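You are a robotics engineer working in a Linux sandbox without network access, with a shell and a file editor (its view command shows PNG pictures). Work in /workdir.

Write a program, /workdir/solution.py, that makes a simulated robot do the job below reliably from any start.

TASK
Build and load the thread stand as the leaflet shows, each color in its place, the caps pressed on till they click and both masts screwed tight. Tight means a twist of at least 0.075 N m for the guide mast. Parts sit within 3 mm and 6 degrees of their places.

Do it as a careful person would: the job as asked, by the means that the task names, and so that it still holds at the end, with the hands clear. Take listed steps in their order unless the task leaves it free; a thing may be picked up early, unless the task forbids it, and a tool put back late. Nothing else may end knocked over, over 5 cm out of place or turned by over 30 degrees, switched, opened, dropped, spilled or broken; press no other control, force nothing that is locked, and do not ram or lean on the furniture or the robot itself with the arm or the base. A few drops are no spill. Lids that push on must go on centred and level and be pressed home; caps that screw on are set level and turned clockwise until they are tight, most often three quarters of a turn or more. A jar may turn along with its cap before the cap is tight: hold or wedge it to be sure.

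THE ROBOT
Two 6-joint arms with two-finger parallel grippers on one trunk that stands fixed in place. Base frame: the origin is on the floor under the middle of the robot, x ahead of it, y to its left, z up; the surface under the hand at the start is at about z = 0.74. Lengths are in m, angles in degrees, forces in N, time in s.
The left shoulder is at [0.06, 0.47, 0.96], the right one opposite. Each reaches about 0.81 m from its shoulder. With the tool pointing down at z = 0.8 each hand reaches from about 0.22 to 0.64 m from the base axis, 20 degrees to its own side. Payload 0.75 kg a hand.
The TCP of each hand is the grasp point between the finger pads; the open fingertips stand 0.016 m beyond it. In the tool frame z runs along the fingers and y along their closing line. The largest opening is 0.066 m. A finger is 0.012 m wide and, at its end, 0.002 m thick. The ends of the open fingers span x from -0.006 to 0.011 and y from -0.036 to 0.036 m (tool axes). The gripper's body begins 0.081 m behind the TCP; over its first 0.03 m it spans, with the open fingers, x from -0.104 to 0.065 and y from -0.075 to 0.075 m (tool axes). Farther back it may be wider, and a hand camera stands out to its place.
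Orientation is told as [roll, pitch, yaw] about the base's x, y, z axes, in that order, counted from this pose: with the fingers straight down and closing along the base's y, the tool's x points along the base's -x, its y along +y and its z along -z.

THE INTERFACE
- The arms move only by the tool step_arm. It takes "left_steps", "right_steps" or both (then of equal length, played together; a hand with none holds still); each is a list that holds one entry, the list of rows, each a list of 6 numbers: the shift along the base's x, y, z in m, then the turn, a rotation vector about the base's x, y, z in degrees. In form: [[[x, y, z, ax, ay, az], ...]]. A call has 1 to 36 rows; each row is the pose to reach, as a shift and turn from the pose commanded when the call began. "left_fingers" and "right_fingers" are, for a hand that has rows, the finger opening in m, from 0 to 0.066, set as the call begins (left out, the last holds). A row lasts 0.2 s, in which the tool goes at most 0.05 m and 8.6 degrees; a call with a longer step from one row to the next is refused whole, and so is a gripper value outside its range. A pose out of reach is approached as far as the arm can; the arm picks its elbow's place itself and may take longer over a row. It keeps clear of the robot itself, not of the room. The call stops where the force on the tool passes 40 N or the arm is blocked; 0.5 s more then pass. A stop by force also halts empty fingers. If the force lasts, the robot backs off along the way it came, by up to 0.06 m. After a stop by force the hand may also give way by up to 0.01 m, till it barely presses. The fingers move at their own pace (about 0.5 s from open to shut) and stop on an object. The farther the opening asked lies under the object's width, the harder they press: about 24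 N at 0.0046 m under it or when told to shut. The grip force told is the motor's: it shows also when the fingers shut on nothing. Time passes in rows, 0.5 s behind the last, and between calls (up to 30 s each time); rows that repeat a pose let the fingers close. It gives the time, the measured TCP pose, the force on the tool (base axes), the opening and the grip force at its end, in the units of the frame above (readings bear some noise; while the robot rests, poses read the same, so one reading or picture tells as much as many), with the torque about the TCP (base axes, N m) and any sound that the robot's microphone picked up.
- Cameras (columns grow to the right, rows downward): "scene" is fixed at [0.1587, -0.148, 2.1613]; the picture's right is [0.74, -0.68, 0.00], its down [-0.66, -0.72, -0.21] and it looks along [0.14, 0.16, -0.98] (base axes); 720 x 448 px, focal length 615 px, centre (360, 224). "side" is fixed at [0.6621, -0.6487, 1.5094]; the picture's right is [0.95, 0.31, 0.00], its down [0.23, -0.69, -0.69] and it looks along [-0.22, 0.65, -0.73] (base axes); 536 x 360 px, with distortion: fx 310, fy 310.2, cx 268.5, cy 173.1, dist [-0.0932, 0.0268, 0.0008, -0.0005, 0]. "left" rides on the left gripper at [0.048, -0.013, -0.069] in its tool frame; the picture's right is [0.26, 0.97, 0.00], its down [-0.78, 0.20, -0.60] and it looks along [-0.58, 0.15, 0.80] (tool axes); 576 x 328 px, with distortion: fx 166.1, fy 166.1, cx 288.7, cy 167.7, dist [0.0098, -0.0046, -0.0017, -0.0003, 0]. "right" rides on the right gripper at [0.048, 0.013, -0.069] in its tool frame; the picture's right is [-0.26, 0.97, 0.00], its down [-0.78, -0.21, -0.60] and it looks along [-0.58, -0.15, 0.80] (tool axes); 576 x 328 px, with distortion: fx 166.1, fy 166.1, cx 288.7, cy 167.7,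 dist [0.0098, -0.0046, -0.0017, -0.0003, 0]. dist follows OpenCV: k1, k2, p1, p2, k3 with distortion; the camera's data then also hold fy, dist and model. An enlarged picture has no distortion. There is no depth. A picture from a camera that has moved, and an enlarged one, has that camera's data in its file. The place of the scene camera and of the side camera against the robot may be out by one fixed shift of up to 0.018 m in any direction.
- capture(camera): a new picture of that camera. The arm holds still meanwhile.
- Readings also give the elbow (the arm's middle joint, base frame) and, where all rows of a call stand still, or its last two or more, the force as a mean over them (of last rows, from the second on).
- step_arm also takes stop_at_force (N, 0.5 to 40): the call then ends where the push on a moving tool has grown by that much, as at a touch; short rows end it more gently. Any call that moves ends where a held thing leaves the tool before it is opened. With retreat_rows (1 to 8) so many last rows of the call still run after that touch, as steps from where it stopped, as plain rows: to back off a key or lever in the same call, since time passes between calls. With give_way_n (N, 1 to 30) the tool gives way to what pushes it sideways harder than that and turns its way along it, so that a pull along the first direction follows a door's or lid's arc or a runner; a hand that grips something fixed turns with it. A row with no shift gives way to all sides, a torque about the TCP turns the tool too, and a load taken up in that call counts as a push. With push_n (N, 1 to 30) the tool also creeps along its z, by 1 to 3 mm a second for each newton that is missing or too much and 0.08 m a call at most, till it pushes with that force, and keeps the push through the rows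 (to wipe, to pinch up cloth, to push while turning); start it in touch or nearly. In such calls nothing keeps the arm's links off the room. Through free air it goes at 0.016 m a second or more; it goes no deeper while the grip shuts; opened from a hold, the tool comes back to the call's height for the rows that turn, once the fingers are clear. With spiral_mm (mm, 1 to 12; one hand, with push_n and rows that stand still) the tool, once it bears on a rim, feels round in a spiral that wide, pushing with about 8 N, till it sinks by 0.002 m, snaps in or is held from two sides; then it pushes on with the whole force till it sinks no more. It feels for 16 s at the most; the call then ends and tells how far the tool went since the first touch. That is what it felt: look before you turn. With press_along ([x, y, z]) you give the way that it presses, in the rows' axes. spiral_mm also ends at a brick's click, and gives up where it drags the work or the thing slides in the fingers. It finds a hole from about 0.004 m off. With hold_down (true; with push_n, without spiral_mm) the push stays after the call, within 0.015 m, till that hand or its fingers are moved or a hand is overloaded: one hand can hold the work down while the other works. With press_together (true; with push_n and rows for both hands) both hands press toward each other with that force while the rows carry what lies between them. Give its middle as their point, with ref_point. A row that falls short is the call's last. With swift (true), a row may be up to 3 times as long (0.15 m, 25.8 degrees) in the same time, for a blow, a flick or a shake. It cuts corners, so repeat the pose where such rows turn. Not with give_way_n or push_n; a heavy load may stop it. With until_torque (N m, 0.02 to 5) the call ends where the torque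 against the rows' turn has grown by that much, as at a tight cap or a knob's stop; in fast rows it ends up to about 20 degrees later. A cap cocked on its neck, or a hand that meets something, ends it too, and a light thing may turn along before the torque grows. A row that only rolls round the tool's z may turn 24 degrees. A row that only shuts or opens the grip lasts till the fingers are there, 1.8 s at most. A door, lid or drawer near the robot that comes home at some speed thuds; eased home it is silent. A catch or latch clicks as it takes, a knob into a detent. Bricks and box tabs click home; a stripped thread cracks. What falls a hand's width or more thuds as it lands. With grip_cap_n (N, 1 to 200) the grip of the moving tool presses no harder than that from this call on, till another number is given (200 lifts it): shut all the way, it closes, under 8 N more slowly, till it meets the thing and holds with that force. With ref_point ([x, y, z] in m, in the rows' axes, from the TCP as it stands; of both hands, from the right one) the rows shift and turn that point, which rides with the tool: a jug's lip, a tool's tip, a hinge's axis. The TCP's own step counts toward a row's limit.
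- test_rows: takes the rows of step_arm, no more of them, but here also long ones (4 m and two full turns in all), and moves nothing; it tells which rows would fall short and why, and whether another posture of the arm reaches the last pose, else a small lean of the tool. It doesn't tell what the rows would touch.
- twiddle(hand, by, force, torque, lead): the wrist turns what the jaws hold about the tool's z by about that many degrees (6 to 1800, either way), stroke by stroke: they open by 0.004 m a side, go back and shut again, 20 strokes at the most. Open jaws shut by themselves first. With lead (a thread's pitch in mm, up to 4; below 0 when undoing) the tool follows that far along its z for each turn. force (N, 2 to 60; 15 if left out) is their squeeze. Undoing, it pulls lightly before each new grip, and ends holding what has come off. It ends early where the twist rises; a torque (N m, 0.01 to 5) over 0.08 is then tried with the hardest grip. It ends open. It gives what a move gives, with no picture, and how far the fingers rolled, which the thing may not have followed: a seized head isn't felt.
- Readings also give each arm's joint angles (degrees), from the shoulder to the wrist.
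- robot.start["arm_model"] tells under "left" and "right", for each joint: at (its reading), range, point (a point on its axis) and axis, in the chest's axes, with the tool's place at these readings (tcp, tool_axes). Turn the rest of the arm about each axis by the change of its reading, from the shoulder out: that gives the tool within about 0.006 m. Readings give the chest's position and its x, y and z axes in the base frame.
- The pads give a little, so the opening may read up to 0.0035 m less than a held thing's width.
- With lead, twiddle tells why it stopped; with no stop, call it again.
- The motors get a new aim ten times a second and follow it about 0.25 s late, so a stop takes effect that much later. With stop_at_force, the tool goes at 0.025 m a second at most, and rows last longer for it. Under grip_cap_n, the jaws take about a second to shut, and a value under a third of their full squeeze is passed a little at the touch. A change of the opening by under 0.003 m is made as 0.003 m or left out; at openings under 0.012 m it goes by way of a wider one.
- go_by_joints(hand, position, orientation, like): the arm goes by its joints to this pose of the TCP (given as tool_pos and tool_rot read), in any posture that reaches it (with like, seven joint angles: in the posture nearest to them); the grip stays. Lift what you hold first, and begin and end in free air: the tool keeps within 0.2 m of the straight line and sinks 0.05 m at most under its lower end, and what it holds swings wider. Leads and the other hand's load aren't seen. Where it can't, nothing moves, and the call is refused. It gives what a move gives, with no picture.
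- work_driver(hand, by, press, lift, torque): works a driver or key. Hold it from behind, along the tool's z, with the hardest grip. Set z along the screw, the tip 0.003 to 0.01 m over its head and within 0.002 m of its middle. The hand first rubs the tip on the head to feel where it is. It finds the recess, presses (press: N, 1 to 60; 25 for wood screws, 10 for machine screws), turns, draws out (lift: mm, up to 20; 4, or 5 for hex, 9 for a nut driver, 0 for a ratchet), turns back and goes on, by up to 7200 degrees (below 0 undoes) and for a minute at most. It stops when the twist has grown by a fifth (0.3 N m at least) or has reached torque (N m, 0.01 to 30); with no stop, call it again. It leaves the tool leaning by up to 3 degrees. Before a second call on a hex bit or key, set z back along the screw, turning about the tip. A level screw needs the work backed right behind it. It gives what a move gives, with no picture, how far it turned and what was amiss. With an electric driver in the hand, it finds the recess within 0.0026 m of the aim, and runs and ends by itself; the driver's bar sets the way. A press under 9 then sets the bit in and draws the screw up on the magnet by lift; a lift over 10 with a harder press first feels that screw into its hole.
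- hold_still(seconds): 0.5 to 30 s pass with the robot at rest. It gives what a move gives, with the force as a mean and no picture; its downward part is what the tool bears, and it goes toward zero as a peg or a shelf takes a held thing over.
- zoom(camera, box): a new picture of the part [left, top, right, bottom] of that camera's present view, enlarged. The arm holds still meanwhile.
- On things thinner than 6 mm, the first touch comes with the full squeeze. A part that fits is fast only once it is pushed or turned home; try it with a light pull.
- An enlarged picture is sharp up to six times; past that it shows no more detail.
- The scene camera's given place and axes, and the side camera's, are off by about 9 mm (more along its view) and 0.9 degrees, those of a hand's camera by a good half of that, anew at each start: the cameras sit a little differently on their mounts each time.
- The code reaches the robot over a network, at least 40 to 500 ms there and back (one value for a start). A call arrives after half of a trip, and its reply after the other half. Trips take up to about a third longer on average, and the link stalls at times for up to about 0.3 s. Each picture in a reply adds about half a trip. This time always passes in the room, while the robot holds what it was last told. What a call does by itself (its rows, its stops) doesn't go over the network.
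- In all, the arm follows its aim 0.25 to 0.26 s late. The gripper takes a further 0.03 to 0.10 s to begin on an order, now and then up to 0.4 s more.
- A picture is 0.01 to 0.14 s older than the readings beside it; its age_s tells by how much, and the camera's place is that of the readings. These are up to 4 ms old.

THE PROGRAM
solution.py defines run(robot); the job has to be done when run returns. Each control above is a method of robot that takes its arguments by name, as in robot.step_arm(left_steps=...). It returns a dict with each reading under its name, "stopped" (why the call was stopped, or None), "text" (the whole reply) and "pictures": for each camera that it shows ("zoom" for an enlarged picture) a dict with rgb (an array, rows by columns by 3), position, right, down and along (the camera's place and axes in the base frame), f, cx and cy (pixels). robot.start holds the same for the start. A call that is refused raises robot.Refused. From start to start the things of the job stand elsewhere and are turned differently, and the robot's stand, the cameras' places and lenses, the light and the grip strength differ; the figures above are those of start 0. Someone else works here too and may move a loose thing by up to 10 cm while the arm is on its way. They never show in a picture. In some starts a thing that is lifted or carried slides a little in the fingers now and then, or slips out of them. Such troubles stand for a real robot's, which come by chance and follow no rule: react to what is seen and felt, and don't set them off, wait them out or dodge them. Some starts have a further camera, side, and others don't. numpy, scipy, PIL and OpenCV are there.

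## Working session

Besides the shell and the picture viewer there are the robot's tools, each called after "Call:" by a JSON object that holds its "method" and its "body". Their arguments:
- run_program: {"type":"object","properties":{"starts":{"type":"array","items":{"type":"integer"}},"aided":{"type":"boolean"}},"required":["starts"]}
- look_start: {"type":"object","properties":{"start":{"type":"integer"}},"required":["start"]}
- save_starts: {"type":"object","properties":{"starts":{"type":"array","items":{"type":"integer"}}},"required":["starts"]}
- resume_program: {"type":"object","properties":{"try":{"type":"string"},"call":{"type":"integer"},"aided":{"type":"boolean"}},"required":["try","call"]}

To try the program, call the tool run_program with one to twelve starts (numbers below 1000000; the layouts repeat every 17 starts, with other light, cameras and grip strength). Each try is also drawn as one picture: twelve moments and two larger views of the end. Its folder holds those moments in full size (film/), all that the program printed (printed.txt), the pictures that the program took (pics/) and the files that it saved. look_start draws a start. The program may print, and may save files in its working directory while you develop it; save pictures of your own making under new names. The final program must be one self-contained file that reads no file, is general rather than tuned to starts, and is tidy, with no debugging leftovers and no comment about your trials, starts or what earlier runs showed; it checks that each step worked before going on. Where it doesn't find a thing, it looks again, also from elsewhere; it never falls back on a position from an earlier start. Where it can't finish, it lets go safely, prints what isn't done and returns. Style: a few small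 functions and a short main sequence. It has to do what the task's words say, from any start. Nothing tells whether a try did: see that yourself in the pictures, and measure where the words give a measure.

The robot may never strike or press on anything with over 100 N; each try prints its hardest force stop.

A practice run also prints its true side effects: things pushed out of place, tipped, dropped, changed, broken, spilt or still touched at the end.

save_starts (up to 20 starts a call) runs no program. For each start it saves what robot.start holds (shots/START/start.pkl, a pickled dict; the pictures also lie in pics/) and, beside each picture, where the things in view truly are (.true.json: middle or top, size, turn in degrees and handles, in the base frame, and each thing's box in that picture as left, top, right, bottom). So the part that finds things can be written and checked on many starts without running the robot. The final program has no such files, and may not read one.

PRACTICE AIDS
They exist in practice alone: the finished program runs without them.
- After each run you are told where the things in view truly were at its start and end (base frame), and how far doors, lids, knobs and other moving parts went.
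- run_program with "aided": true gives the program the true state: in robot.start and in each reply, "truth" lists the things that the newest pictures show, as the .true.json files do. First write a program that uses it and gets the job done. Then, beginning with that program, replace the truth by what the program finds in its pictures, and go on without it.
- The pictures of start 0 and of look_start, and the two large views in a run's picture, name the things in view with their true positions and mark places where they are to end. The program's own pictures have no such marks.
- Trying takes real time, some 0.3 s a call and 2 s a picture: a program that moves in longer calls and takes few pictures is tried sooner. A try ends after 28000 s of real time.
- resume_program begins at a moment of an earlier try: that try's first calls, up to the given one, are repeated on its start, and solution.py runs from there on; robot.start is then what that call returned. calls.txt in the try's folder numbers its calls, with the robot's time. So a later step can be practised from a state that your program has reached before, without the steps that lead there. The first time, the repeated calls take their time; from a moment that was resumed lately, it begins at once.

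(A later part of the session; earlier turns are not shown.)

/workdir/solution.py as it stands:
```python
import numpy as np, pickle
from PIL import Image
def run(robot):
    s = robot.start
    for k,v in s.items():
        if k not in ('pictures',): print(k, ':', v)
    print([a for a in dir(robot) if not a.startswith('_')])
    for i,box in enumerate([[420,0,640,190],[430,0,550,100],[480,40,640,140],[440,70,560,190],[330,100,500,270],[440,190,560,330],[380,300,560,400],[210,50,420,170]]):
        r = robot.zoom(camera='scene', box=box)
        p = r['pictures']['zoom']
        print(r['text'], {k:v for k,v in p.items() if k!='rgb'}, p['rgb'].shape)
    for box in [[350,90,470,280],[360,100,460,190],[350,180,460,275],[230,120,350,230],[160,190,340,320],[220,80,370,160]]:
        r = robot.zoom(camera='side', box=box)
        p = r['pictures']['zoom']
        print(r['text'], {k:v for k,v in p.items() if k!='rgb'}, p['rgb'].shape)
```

View /workdir/runs/002_start0/pics/001_zoom.png

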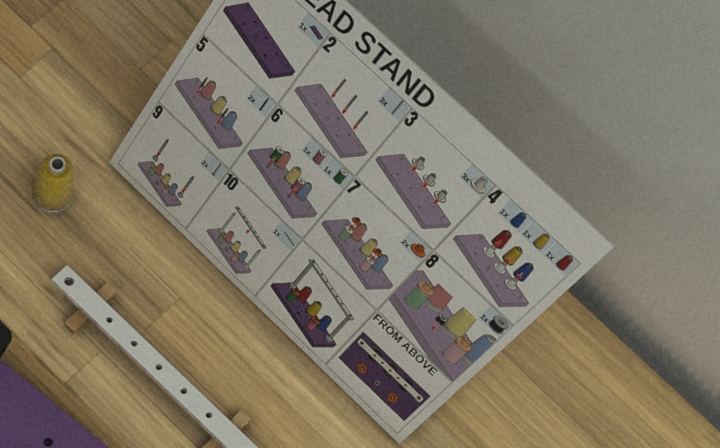

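View /workdir/runs/002_start0/pics/003_zoom.png

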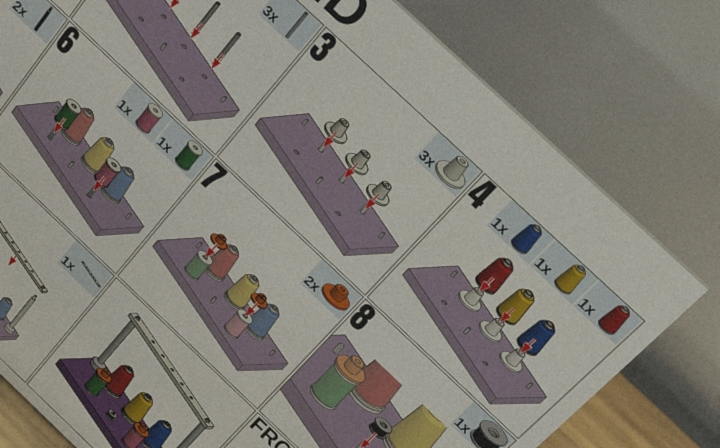

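View /workdir/runs/002_start0/pics/012_zoom.png

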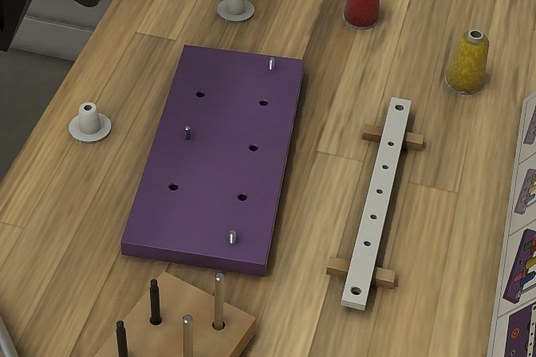

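View /workdir/runs/002_start0/pics/013_zoom.png

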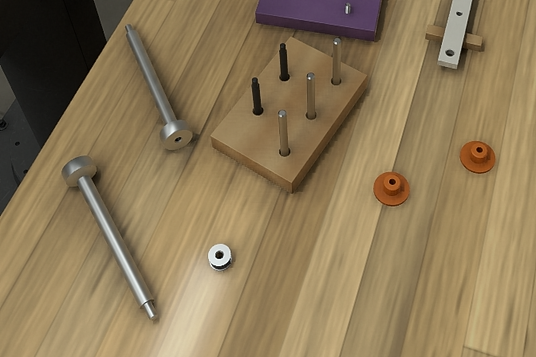

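View /workdir/runs/002_start0/film.png

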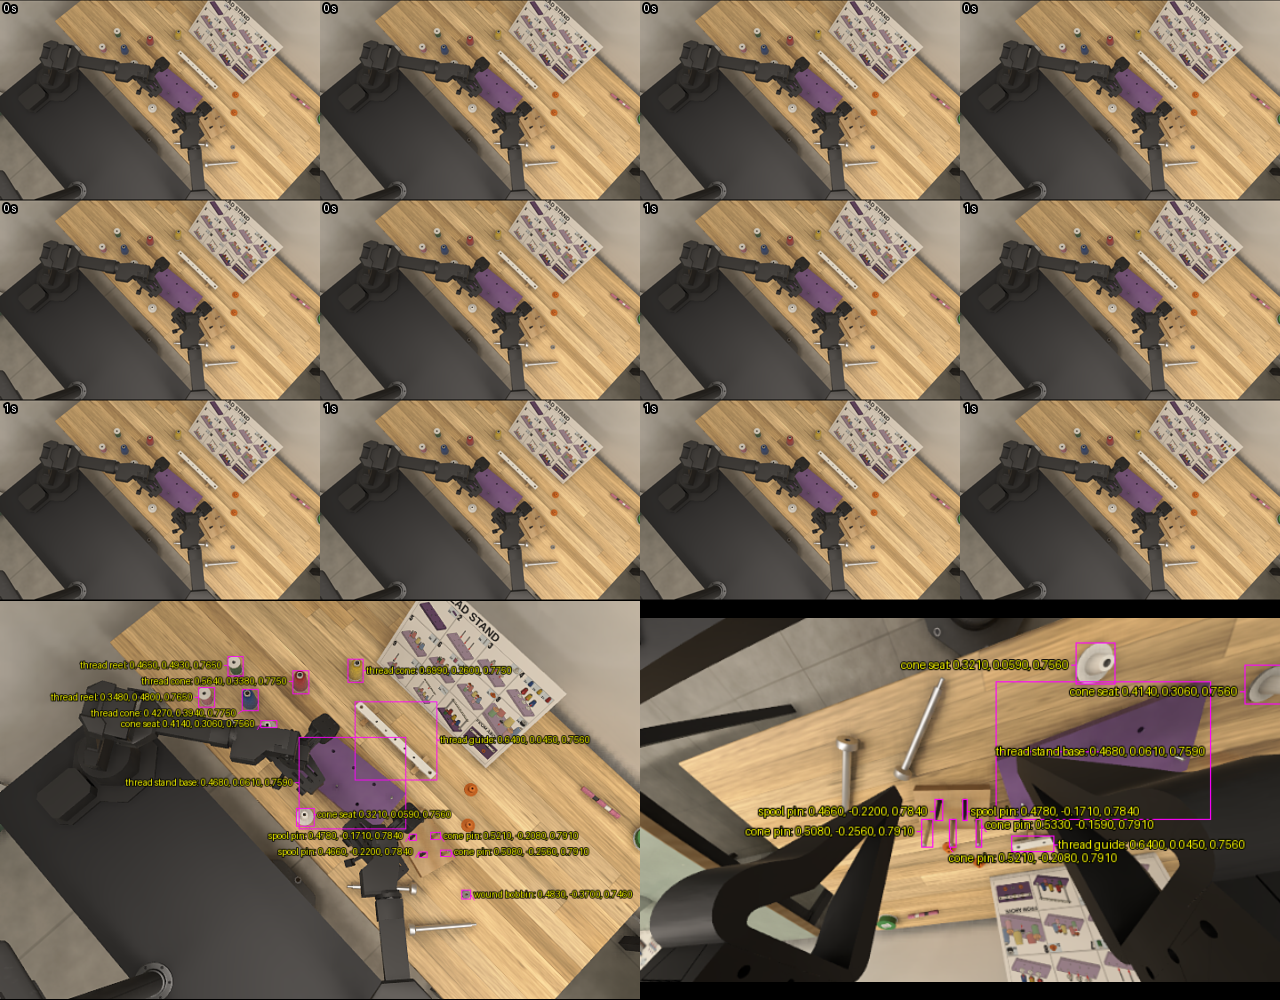

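```bash
cd /workdir; ls shots/0 shots/0/pics; cat > /tmp/m.py <<'EOF'
import pickle, numpy as np, json
from PIL import Image
ims=[]
for i in range(17):
    s=pickle.load(open(f'shots/{i}/start.pkl','rb'))
    ims.append(s['pictures']['scene']['rgb'])
    print(i, list(s['pictures']), s['pictures']['scene']['rgb'].shape, {k:np.round(v,3) for k,v in s['pictures']['scene'].items() if k!='rgb'}, s['left_tool_pos'], s['right_tool_pos'], s['chest position'], s['arm_model']['left']['point'][1])
for j in range(3):
    sub=ims[j*6:(j+1)*6]
    while len(sub)<6: sub.append(sub[0]*0)
    Image.fromarray(np.vstack([np.hstack(sub[k*2:k*2+2]) for k in range(3)])).save(f'/tmp/sc{j}.png')
EOF
python3 /tmp/m.py
```

```text
shots/0:
pics
start.pkl

shots/0/pics:
000_left.json
000_left.png
000_left.true.json
000_right.json
000_right.png
000_right.true.json
000_scene.json
000_scene.png
000_scene.true.json
000_side.json
000_side.png
000_side.true.json
0 ['scene', 'right', 'left', 'side'] (448, 720, 3) {'position': array([ 0.159, -0.148,  2.161]), 'right': array([ 0.736, -0.677,  0.   ]), 'down': array([-0.662, -0.72 , -0.211]), 'along': array([ 0.143,  0.155, -0.978]), 'f': np.float64(615.4), 'cx': np.float64(360.0), 'cy': np.float64(224.0), 'age_s': np.float64(0.101)} [0.3369, 0.1102, 1.0185] [0.3304, -0.1272, 0.9955] [-0.0001, -0.0001, 0.96] [0.06, 0.47, 0.0]
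1 ['scene', 'right', 'left', 'side'] (448, 720, 3) {'position': array([0.188, 0.078, 1.862]), 'right': array([-0.352, -0.936,  0.   ]), 'down': array([-0.888,  0.334, -0.317]), 'along': array([ 0.296, -0.112, -0.948]), 'f': np.float64(554.1), 'cx': np.float64(360.0), 'cy': np.float64(224.0), 'age_s': np.float64(0.046)} [0.3534, 0.0285, 0.9923] [0.4168, -0.3364, 1.0285] [0.0001, -0.0, 0.9599] [0.06, 0.47, 0.0]
2 ['scene', 'right', 'left', 'side'] (448, 720, 3) {'position': array([ 0.134, -0.188,  2.2  ]), 'right': array([ 0.593, -0.805,  0.   ]), 'down': array([-0.774, -0.57 , -0.277]), 'along': array([ 0.223,  0.164, -0.961]), 'f': np.float64(615.4), 'cx': np.float64(360.0), 'cy': np.float64(224.0), 'age_s': np.float64(0.073)} [0.3184, 0.1562, 1.0506] [0.3273, -0.1347, 1.0133] [-0.0, -0.0, 0.96] [0.06, 0.47, 0.0]
3 ['scene', 'right', 'left', 'side'] (448, 720, 3) {'position': array([ 0.078, -0.064,  2.201]), 'right': array([ 0.116, -0.993,  0.   ]), 'down': array([-0.96 , -0.112, -0.258]), 'along': array([ 0.256,  0.03 , -0.966]), 'f': np.float64(615.4), 'cx': np.float64(360.0), 'cy': np.float64(224.0), 'age_s': np.float64(0.056)} [0.3519, 0.0388, 0.9849] [0.309, -0.3325, 1.0443] [-0.0001, 0.0001, 0.9599] [0.06, 0.47, 0.0]
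4 ['scene', 'right', 'left', 'side'] (448, 720, 3) {'position': array([0.257, 0.362, 1.804]), 'right': array([-0.884, -0.468,  0.   ]), 'down': array([-0.44 ,  0.832, -0.337]), 'along': array([ 0.158, -0.298, -0.942]), 'f': np.float64(431.8), 'cx': np.float64(360.0), 'cy': np.float64(224.0), 'age_s': np.float64(0.056)} [0.2726, 0.1004, 1.0583] [0.3038, -0.1823, 1.0861] [-0.0, -0.0001, 0.96] [0.06, 0.47, 0.0]
5 ['scene', 'right', 'left', 'side'] (448, 720, 3) {'position': array([ 0.289, -0.032,  1.827]), 'right': array([-0.299, -0.954,  0.   ]), 'down': array([-0.932,  0.292, -0.216]), 'along': array([ 0.206, -0.064, -0.976]), 'f': np.float64(539.7), 'cx': np.float64(360.0), 'cy': np.float64(224.0), 'age_s': np.float64(0.053)} [0.2899, 0.0098, 1.0427] [0.3228, -0.3341, 1.088] [-0.0, 0.0002, 0.96] [0.06, 0.47, 0.0]
6 ['scene', 'right', 'left', 'side'] (448, 720, 3) {'position': array([ 0.662, -0.121,  1.832]), 'right': array([0.116, 0.993, 0.   ]), 'down': array([ 0.974, -0.114, -0.196]), 'along': array([-0.194,  0.023, -0.981]), 'f': np.float64(485.3), 'cx': np.float64(360.0), 'cy': np.float64(224.0), 'age_s': np.float64(0.018)} [0.3524, 0.0335, 1.0076] [0.3305, -0.2571, 1.0765] [-0.0, 0.0001, 0.9601] [0.06, 0.47, 0.0]
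7 ['scene', 'right', 'left', 'side'] (448, 720, 3) {'position': array([0.583, 0.235, 2.246]), 'right': array([-0.577,  0.817,  0.   ]), 'down': array([ 0.804,  0.568, -0.176]), 'along': array([-0.143, -0.101, -0.984]), 'f': np.float64(615.4), 'cx': np.float64(360.0), 'cy': np.float64(224.0), 'age_s': np.float64(0.113)} [0.2765, 0.0878, 1.0825] [0.3896, -0.1506, 0.957] [-0.0001, 0.0, 0.96] [0.06, 0.47, 0.0]
8 ['scene', 'right', 'left', 'side'] (448, 720, 3) {'position': array([ 0.636, -0.041,  1.874]), 'right': array([-0.396,  0.918,  0.   ]), 'down': array([ 0.893,  0.385, -0.232]), 'along': array([-0.213, -0.092, -0.973]), 'f': np.float64(548.5), 'cx': np.float64(360.0), 'cy': np.float64(224.0), 'age_s': np.float64(0.041)} [0.3532, -0.0032, 0.9543] [0.4491, -0.3886, 1.0494] [-0.0002, -0.0001, 0.9601] [0.06, 0.47, 0.0]
9 ['scene', 'right', 'left', 'side'] (448, 720, 3) {'position': array([0.612, 0.066, 1.854]), 'right': array([-0.635,  0.773,  0.   ]), 'down': array([ 0.759,  0.624, -0.185]), 'along': array([-0.143, -0.118, -0.983]), 'f': np.float64(448.4), 'cx': np.float64(360.0), 'cy': np.float64(224.0), 'age_s': np.float64(0.028)} [0.3406, 0.095, 0.9851] [0.304, -0.1811, 1.0691] [0.0001, -0.0, 0.9601] [0.06, 0.47, 0.0]
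10 ['scene', 'right', 'left', 'side'] (448, 720, 3) {'position': array([-0.017,  0.05 ,  2.131]), 'right': array([-0.131, -0.991,  0.   ]), 'down': array([-0.935,  0.124, -0.333]), 'along': array([ 0.33 , -0.044, -0.943]), 'f': np.float64(615.4), 'cx': np.float64(360.0), 'cy': np.float64(224.0), 'age_s': np.float64(0.047)} [0.3529, 0.0285, 0.9548] [0.3712, -0.3507, 1.0151] [0.0, 0.0001, 0.9599] [0.06, 0.47, 0.0]
11 ['scene', 'right', 'left', 'side'] (448, 720, 3) {'position': array([ 0.248, -0.034,  1.85 ]), 'right': array([ 0.135, -0.991,  0.   ]), 'down': array([-0.975, -0.133, -0.178]), 'along': array([ 0.176,  0.024, -0.984]), 'f': np.float64(475.8), 'cx': np.float64(360.0), 'cy': np.float64(224.0), 'age_s': np.float64(0.064)} [0.352, 0.0369, 0.9967] [0.4519, -0.3925, 0.9876] [-0.0001, 0.0001, 0.96] [0.06, 0.47, 0.0]
12 ['scene', 'right', 'left', 'side'] (448, 720, 3) {'position': array([0.288, 0.308, 1.77 ]), 'right': array([-0.876, -0.483,  0.   ]), 'down': array([-0.459,  0.833, -0.309]), 'along': array([ 0.149, -0.271, -0.951]), 'f': np.float64(412.8), 'cx': np.float64(360.0), 'cy': np.float64(224.0), 'age_s': np.float64(0.085)} [0.2798, 0.0774, 1.0643] [0.4027, -0.2911, 0.9863] [-0.0, -0.0, 0.96] [0.06, 0.47, 0.0]
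13 ['scene', 'right', 'left', 'side'] (448, 720, 3) {'position': array([0.385, 0.005, 1.825]), 'right': array([-0.881, -0.473,  0.   ]), 'down': array([-0.47 ,  0.875, -0.115]), 'along': array([ 0.055, -0.102, -0.993]), 'f': np.float64(391.6), 'cx': np.float64(360.0), 'cy': np.float64(224.0), 'age_s': np.float64(0.024)} [0.3505, 0.0451, 0.9959] [0.4216, -0.3842, 0.9788] [-0.0001, 0.0001, 0.96] [0.06, 0.47, 0.0]
14 ['scene', 'right', 'left', 'side'] (448, 720, 3) {'position': array([0.214, 0.065, 1.775]), 'right': array([-0.761, -0.648,  0.   ]), 'down': array([-0.612,  0.718, -0.331]), 'along': array([ 0.215, -0.252, -0.944]), 'f': np.float64(401.1), 'cx': np.float64(360.0), 'cy': np.float64(224.0), 'age_s': np.float64(0.075)} [0.2883, -0.0233, 0.9537] [0.3802, -0.4605, 1.012] [0.0001, 0.0, 0.96] [0.06, 0.47, 0.0]
15 ['scene', 'right', 'left', 'side'] (448, 720, 3) {'position': array([0.283, 0.307, 1.751]), 'right': array([-0.893, -0.45 ,  0.   ]), 'down': array([-0.418,  0.829, -0.371]), 'along': array([ 0.167, -0.332, -0.929]), 'f': np.float64(409.1), 'cx': np.float64(360.0), 'cy': np.float64(224.0), 'age_s': np.float64(0.059)} [0.29, 0.016, 1.0504] [0.3402, -0.2436, 1.0767] [-0.0001, -0.0001, 0.96] [0.06, 0.47, 0.0]
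16 ['scene', 'right', 'left', 'side'] (448, 720, 3) {'position': array([0.265, 0.199, 1.778]), 'right': array([-0.872, -0.489,  0.   ]), 'down': array([-0.462,  0.825, -0.325]), 'along': array([ 0.159, -0.284, -0.946]), 'f': np.float64(390.5), 'cx': np.float64(360.0), 'cy': np.float64(224.0), 'age_s': np.float64(0.035)} [0.3536, -0.0031, 0.9544] [0.3245, -0.3473, 1.0284] [0.0, 0.0002, 0.9599] [0.06, 0.47, 0.0]
```

View /tmp/sc0.png

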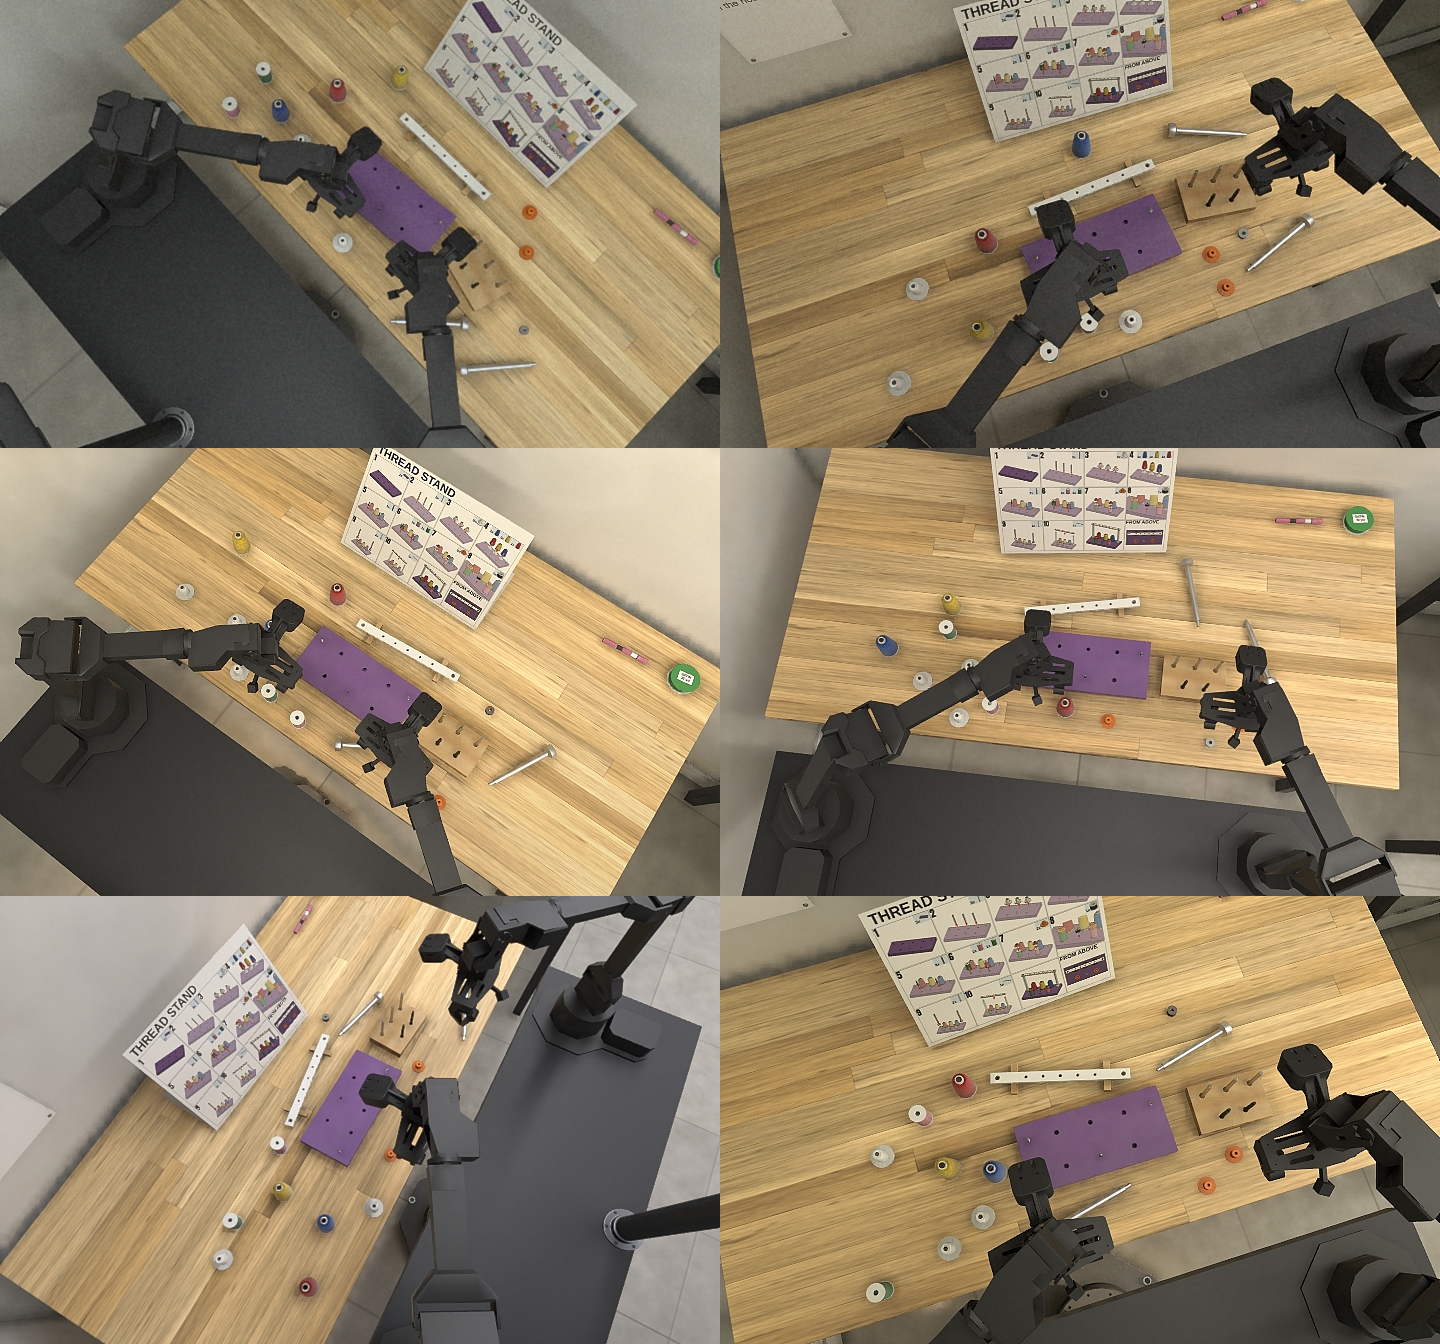

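View /tmp/sc1.png

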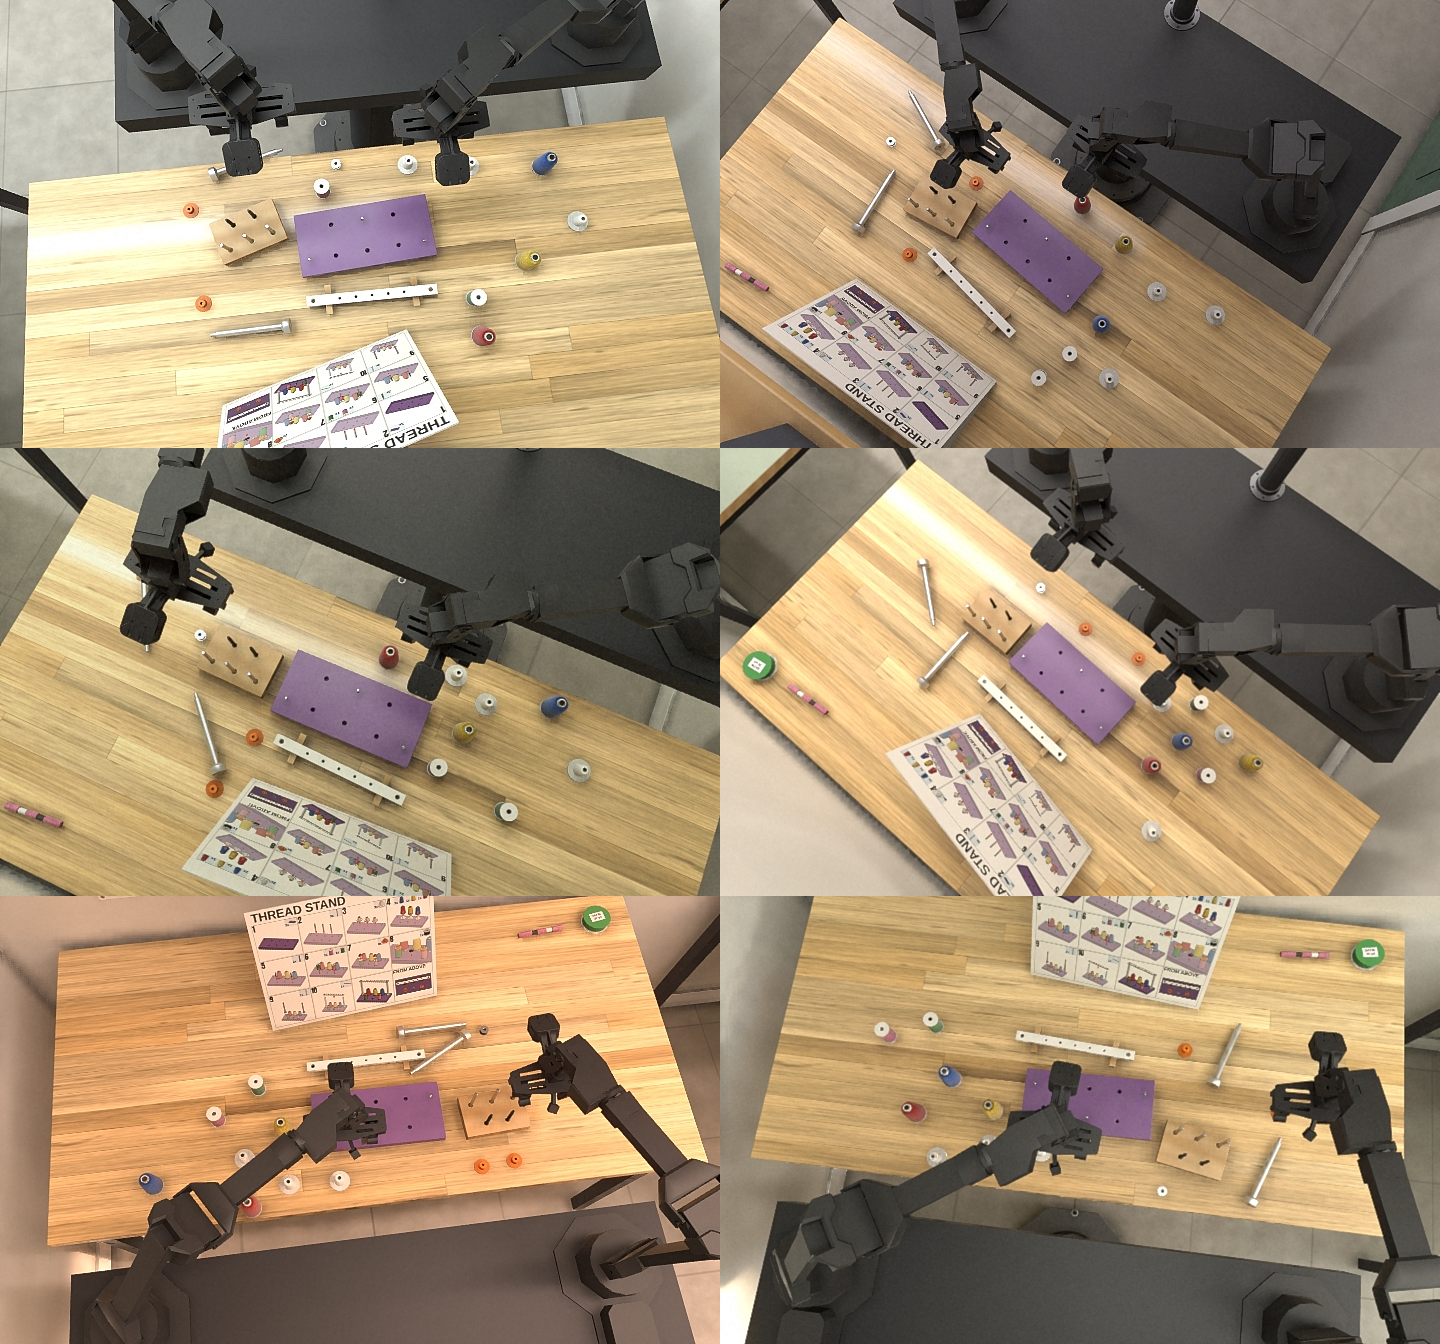

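View /tmp/sc2.png

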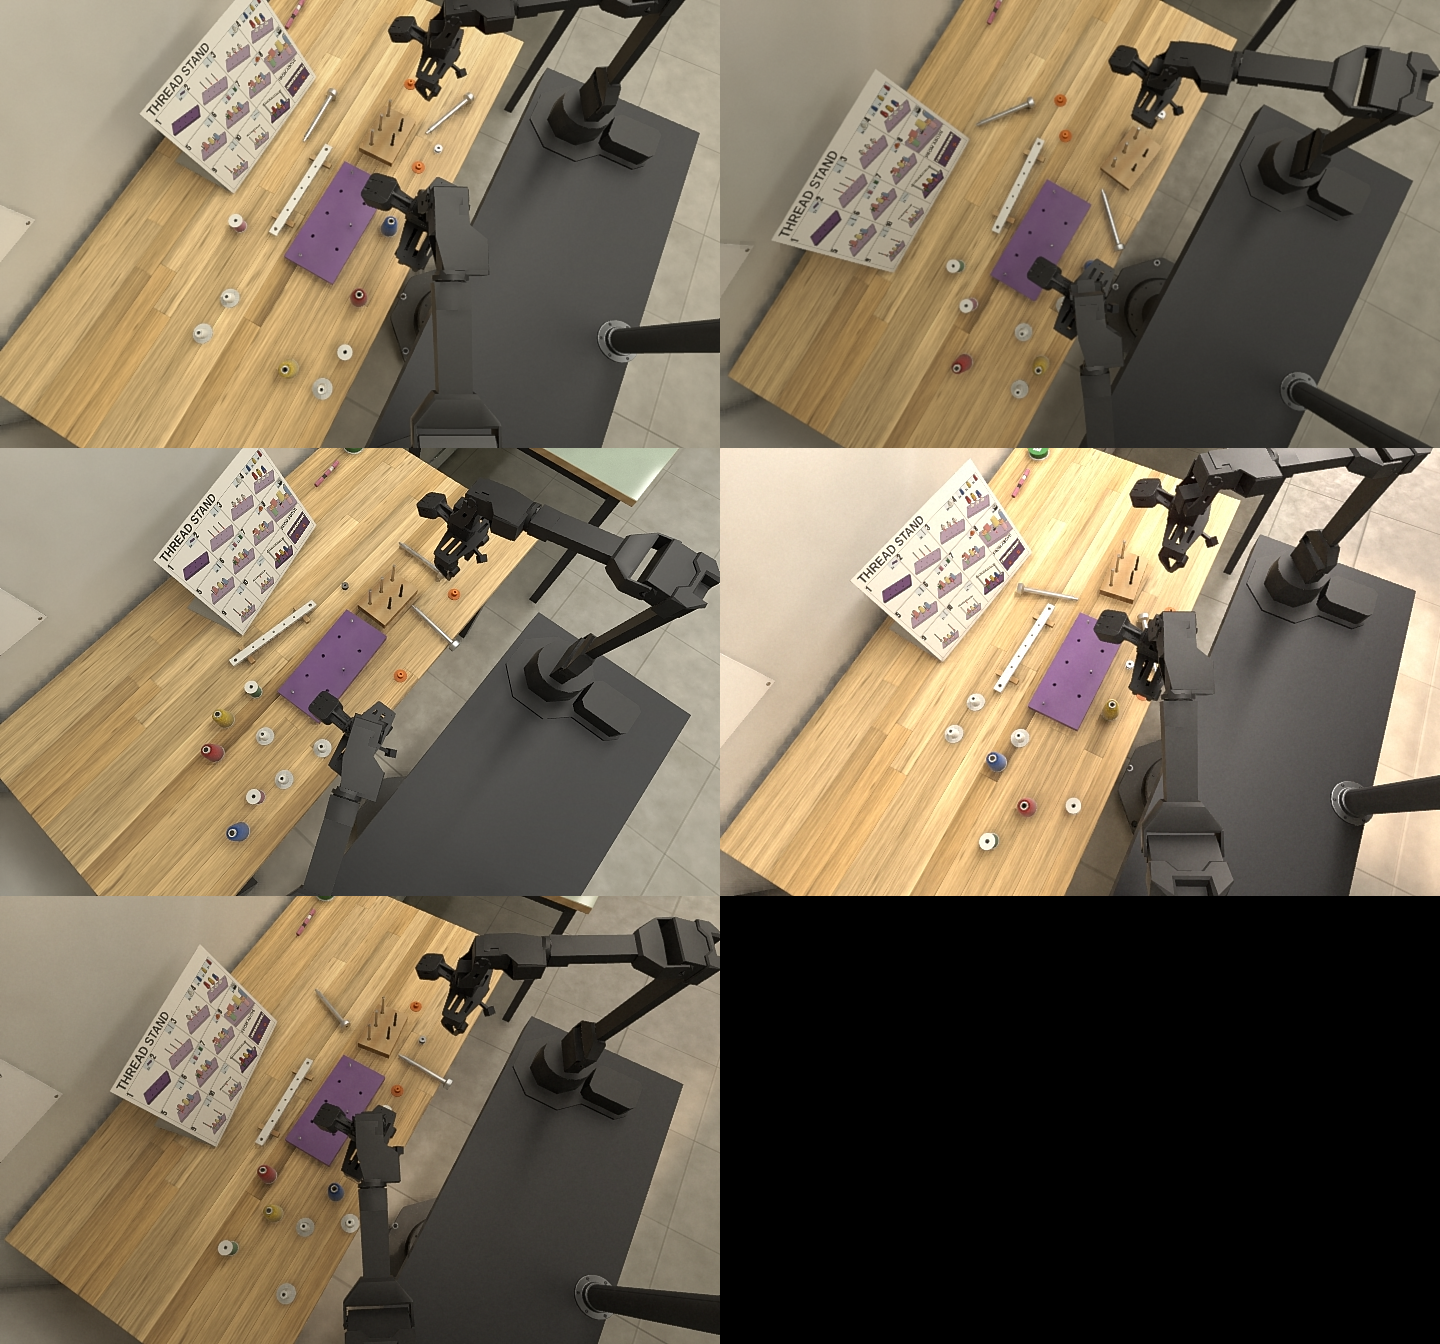

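```bash
mkdir -p /workdir/dev; cd /workdir; cat > dev/lib0.py <<'EOF'
import numpy as np, pickle, time
from scipy.spatial.transform import Rotation as Rot
R0=np.diag([-1.,1,-1])
def rpy(r,p,y): return Rot.from_euler('xyz',[r,p,y],degrees=True).as_matrix()@R0
LOG=[]
class B:
    def __init__(s,robot):
        s.r=robot; s.last=robot.start; s.n=0
    def call(s,name,**k):
        t=time.time()
        r=getattr(s.r,name)(**k); s.n+=1
        if 'left_tool_pos' in r: s.last=r
        s.dt=time.time()-t
        LOG.append((name,k,{a:(b if a!='pictures' else {c:{e:f for e,f in d.items() if e!='rgb'} for c,d in b.items()}) for a,b in r.items()}))
        return r
    def pose(s,h):
        return np.array(s.last[h+'_tool_pos']), rpy(*s.last[h+'_tool_rot'])
    def move(s,h,p,R=None,fingers=None,step=0.03,astep=7,hold=1,**k):
        p0,Rc=s.pose(h)
        d=np.array(p)-p0; rv=Rot.from_matrix(R@Rc.T).as_rotvec(degrees=True) if R is not None else np.zeros(3)
        return s.rel(h,d,rv,fingers,step,astep,hold,**k)
    def rel(s,h,d,rv=(0,0,0),fingers=None,step=0.03,astep=7,hold=1,**k):
        d=np.array(d,float); rv=np.array(rv,float)
        n=int(max(1,np.ceil(np.linalg.norm(d)/step),np.ceil(np.linalg.norm(rv)/astep)))
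        rows=[list(np.r_[d,rv]*min(1,(i+1)/n)) for i in range(n+hold)]
        k[h+'_steps']=[[[float(x) for x in r] for r in rows]]
        if fingers is not None: k[h+'_fingers']=fingers
        return s.call('step_arm',**k)
    def show(s,h,tag=''):
        r=s.last
        print(tag,'t',r['clock'],r[h+'_tool_pos'],r[h+'_tool_rot'],'F',r[h+'_ft_force'],'T',r[h+'_torque'],'w',r[h+'_width'],r[h+'_gripper_force'],'q',r[h+'_joint angles'],r['stopped'],list(r.get('pictures',{})),'dt %.1f'%s.dt)
def proj(pic,P):
    d=np.atleast_2d(P)-pic['position']; z=d@pic['along']
    return np.c_[pic['cx']+pic['f']*(d@pic['right'])/z, pic['cy']+pic['f']*(d@pic['down'])/z]
def zoom_at(b,h,full,P,half):
    u,v=proj(full,P)[0]
    return b.call('zoom',camera=h,box=[int(u-half),int(v-half*0.57),int(u+half),int(v+half*0.57)])
def save(): pickle.dump(LOG,open('log.pkl','wb'))
EOF
cat dev/lib0.py > solution.py; cat >> solution.py <<'EOF'
def run(robot):
    b=B(robot)
    b.move('right',[0.35,-0.35,1.0],rpy(0,0,0)); b.show('right')
    print(b.last['text'])
    b.move('left',[0.62,0.1,0.98],rpy(0,-15,0)); b.show('left')
    r=b.call('capture',camera='left'); print(r['text'], r.keys(), b.dt)
    for box in [[190,60,390,174],[190,130,390,244],[190,200,390,314]]:
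        r=b.call('zoom',camera='left',box=box); print(r['text'], r.keys(), b.dt)
    b.move('left',[0.47,0.06,0.88],rpy(0,0,0)); b.show('left')
    r=b.call('capture',camera='left')
    b.move('left',[0.40,0.4,0.88],rpy(0,0,0)); b.show('left')
    r=b.call('capture',camera='left')
    b.move('right',[0.50,-0.21,0.88],rpy(0,0,0)); b.show('right')
    r=b.call('capture',camera='right')
    for i in range(3):
        b.move('right',[0.50,-0.21,0.88],rpy(0,0,0)); b.show('right')
    for d in [0.001]*4+[-0.001]*8:
        b.rel('right',[d,0,0]); b.show('right',str(d))
    for d in [0.001]*4+[-0.001]*8:
        b.rel('right',[0,d,0]); b.show('right',str(d))
    for d in [0.001]*4+[-0.001]*8:
        b.rel('right',[0,0,d]); b.show('right',str(d))
    for w in [0.04,0.02,0.008,0]:
        b.rel('right',[0,0,0],fingers=w,hold=3); b.show('right',str(w))
        r=b.call('capture',camera='right')
    save()
EOF
```

```text
(no output)
```

Call:
{"method": "run_program", "body": {"starts": [0], "aided": true}}

```text
start 0: the program ran to its end; ended at 57 s after 59 calls; force stops 0; side effects: none; picture: runs/003_start0/film.png
truly, at the start (base frame, m): thread stand base middle [0.468, 0.061, 0.759], turned -84.0 degrees; cone pin middle [0.533, -0.159, 0.791], turned -104.0 degrees; cone seat middle [0.414, 0.306, 0.756], turned 6.0 degrees; thread cone middle [0.564, 0.338, 0.775], turned 146.0 degrees; cone pin middle [0.521, -0.208, 0.791], turned -104.0 degrees; cone seat middle [0.321, 0.059, 0.756], turned 83.0 degrees; thread cone middle [0.699, 0.26, 0.775], turned -1.0 degrees; cone pin middle [0.508, -0.256, 0.791], turned -104.0 degrees; cone seat middle [0.337, 0.381, 0.756], turned 1.0 degrees; thread cone middle [0.427, 0.394, 0.775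], turned 168.0 degrees; spool pin middle [0.478, -0.171, 0.784], turned -104.0 degrees; thread reel middle [0.465, 0.493, 0.765], turned 62.0 degrees; spool pin middle [0.466, -0.22, 0.784], turned -104.0 degrees; thread reel middle [0.348, 0.48, 0.765], turned -20.0 degrees; wound bobbin middle [0.483, -0.37, 0.746], turned 80.0 degrees; thread guide middle [0.64, 0.045, 0.756], turned -89.0 degrees
truly, at the end (base frame, m): thread stand base middle [0.468, 0.061, 0.759], turned -84.0 degrees; cone pin middle [0.533, -0.159, 0.791], turned -104.0 degrees; cone seat middle [0.414, 0.306, 0.756], turned 6.0 degrees; thread cone middle [0.564, 0.338, 0.775], turned 146.0 degrees; cone pin middle [0.521, -0.208, 0.791], turned -104.0 degrees; cone seat middle [0.321, 0.059, 0.756], turned 83.0 degrees; thread cone middle [0.699, 0.26, 0.775], turned -1.0 degrees; cone pin middle [0.508, -0.256, 0.791], turned -104.0 degrees; cone seat middle [0.337, 0.381, 0.756], turned 1.0 degrees; thread cone middle [0.427, 0.394, 0.775], turned 168.0 degrees; spool pin middle [0.478, -0.171, 0.784], turned -104.0 degrees; thread reel middle [0.465, 0.493, 0.765], turned 62.0 degrees; spool pin middle [0.466, -0.22, 0.784], turned -104.0 degrees; thread reel middle [0.348, 0.48, 0.765], turned -20.0 degrees; wound bobbin middle [0.483, -0.37, 0.746], turned 80.0 degrees; thread guide middle [0.64, 0.045, 0.756], turned -89.0 degrees
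0.2129, 0.8692] [-0.6, 1.0, -0.3] F [6.2, 3.6, -2.0] T [0.05, -0.11, -0.01] w 0.0659 0.0 q [30.5, 36.5, 0.0, 72.4, 0.1, 72.3, 30.8] None [] dt 0.5
0.001 t 41.8 [0.4956, -0.213, 0.8694] [-0.6, 1.0, -0.3] F [5.2, 3.6, -3.0] T [0.08, -0.26, -0.01] w 0.0659 0.1 q [30.5, 36.4, 0.0, 72.4, 0.1, 72.4, 30.8] None [] dt 0.7
0.001 t 42.8 [0.4956, -0.213, 0.8696] [-0.6, 1.0, -0.3] F [6.1, 2.4, -3.0] T [0.13, -0.26, 0.03] w 0.0659 0.1 q [30.5, 36.4, 0.0, 72.4, 0.1, 72.4, 30.8] None [] dt 0.5
-0.001 t 43.7 [0.4954, -0.2129, 0.8694] [-0.6, 1.0, -0.3] F [7.5, 5.3, -1.2] T [0.02, -0.05, 0.0] w 0.0659 0.1 q [30.5, 36.4, 0.0, 72.4, 0.1, 72.4, 30.8] None [] dt 0.5
-0.001 t 44.7 [0.4953, -0.2129, 0.8695] [-0.6, 1.0, -0.3] F [8.2, 4.7, -1.3] T [-0.1, 0.08, 0.02] w 0.0659 0.1 q [30.5, 36.4, 0.0, 72.4, 0.1, 72.4, 30.8] None [] dt 0.5
-0.001 t 45.7 [0.4953, -0.213, 0.8695] [-0.6, 1.0, -0.3] F [10.0, 5.9, 0.1] T [-0.17, 0.18, 0.01] w 0.0659 0.0 q [30.5, 36.4, 0.0, 72.5, 0.1, 72.4, 30.8] None [] dt 0.5
-0.001 t 46.6 [0.4952, -0.213, 0.8695] [-0.6, 1.0, -0.3] F [9.4, 5.3, -0.9] T [-0.16, 0.2, 0.02] w 0.0659 0.1 q [30.5, 36.3, 0.0, 72.5, 0.1, 72.4, 30.8] None [] dt 0.5
-0.001 t 47.6 [0.4956, -0.2128, 0.8691] [-0.5, 0.9, -0.3] F [7.8, 5.0, -0.1] T [-0.17, 0.21, 0.02] w 0.0659 0.1 q [30.5, 36.3, 0.0, 72.6, 0.1, 72.1, 30.8] None [] dt 0.7
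-0.001 t 48.6 [0.4955, -0.2128, 0.8691] [-0.5, 0.9, -0.3] F [7.6, 4.0, -0.1] T [-0.14, 0.2, 0.02] w 0.0659 0.1 q [30.5, 36.3, 0.0, 72.6, 0.1, 72.1, 30.8] None [] dt 0.5
-0.001 t 49.5 [0.4959, -0.2126, 0.869] [-0.4, 0.7, -0.3] F [8.5, 4.9, 0.6] T [-0.2, 0.25, 0.03] w 0.0659 0.0 q [30.5, 36.3, 0.0, 72.7, 0.1, 71.9, 30.8] None [] dt 0.5
-0.001 t 50.5 [0.4958, -0.2129, 0.8688] [-0.4, 0.8, -0.3] F [10.4, 6.7, 1.8] T [-0.12, 0.23, 0.04] w 0.0659 0.0 q [30.5, 36.3, 0.0, 72.8, 0.1, 71.8, 30.8] None [] dt 0.5
0.04 t 52.1 [0.4955, -0.2132, 0.8673] [-0.4, 0.7, -0.3] F [9.9, 6.4, 0.5] T [-0.12, 0.2, 0.02] w 0.0402 0.1 q [30.5, 36.3, 0.0, 73.1, 0.1, 71.5, 30.8] None [] dt 0.8
0.02 t 53.8 [0.4954, -0.2133, 0.8674] [-0.4, 0.7, -0.3] F [6.3, 4.1, -0.3] T [-0.1, 0.1, 0.01] w 0.0199 0.2 q [30.5, 36.2, 0.0, 73.2, 0.1, 71.4, 30.8] None [] dt 0.8
0.008 t 55.2 [0.4953, -0.2133, 0.8674] [-0.4, 0.7, -0.3] F [6.8, 4.4, -0.4] T [-0.07, 0.07, 0.03] w 0.0082 0.0 q [30.5, 36.2, 0.0, 73.2, 0.1, 71.4, 30.8] None [] dt 0.7
0 t 56.9 [0.4952, -0.2134, 0.8675] [-0.4, 0.7, -0.3] F [7.0, 3.4, -0.8] T [-0.09, 0.08, -0.01] w 0.0 19.2 q [30.5, 36.2, 0.0, 73.2, 0.1, 71.4, 30.8] None [] dt 0.8
```

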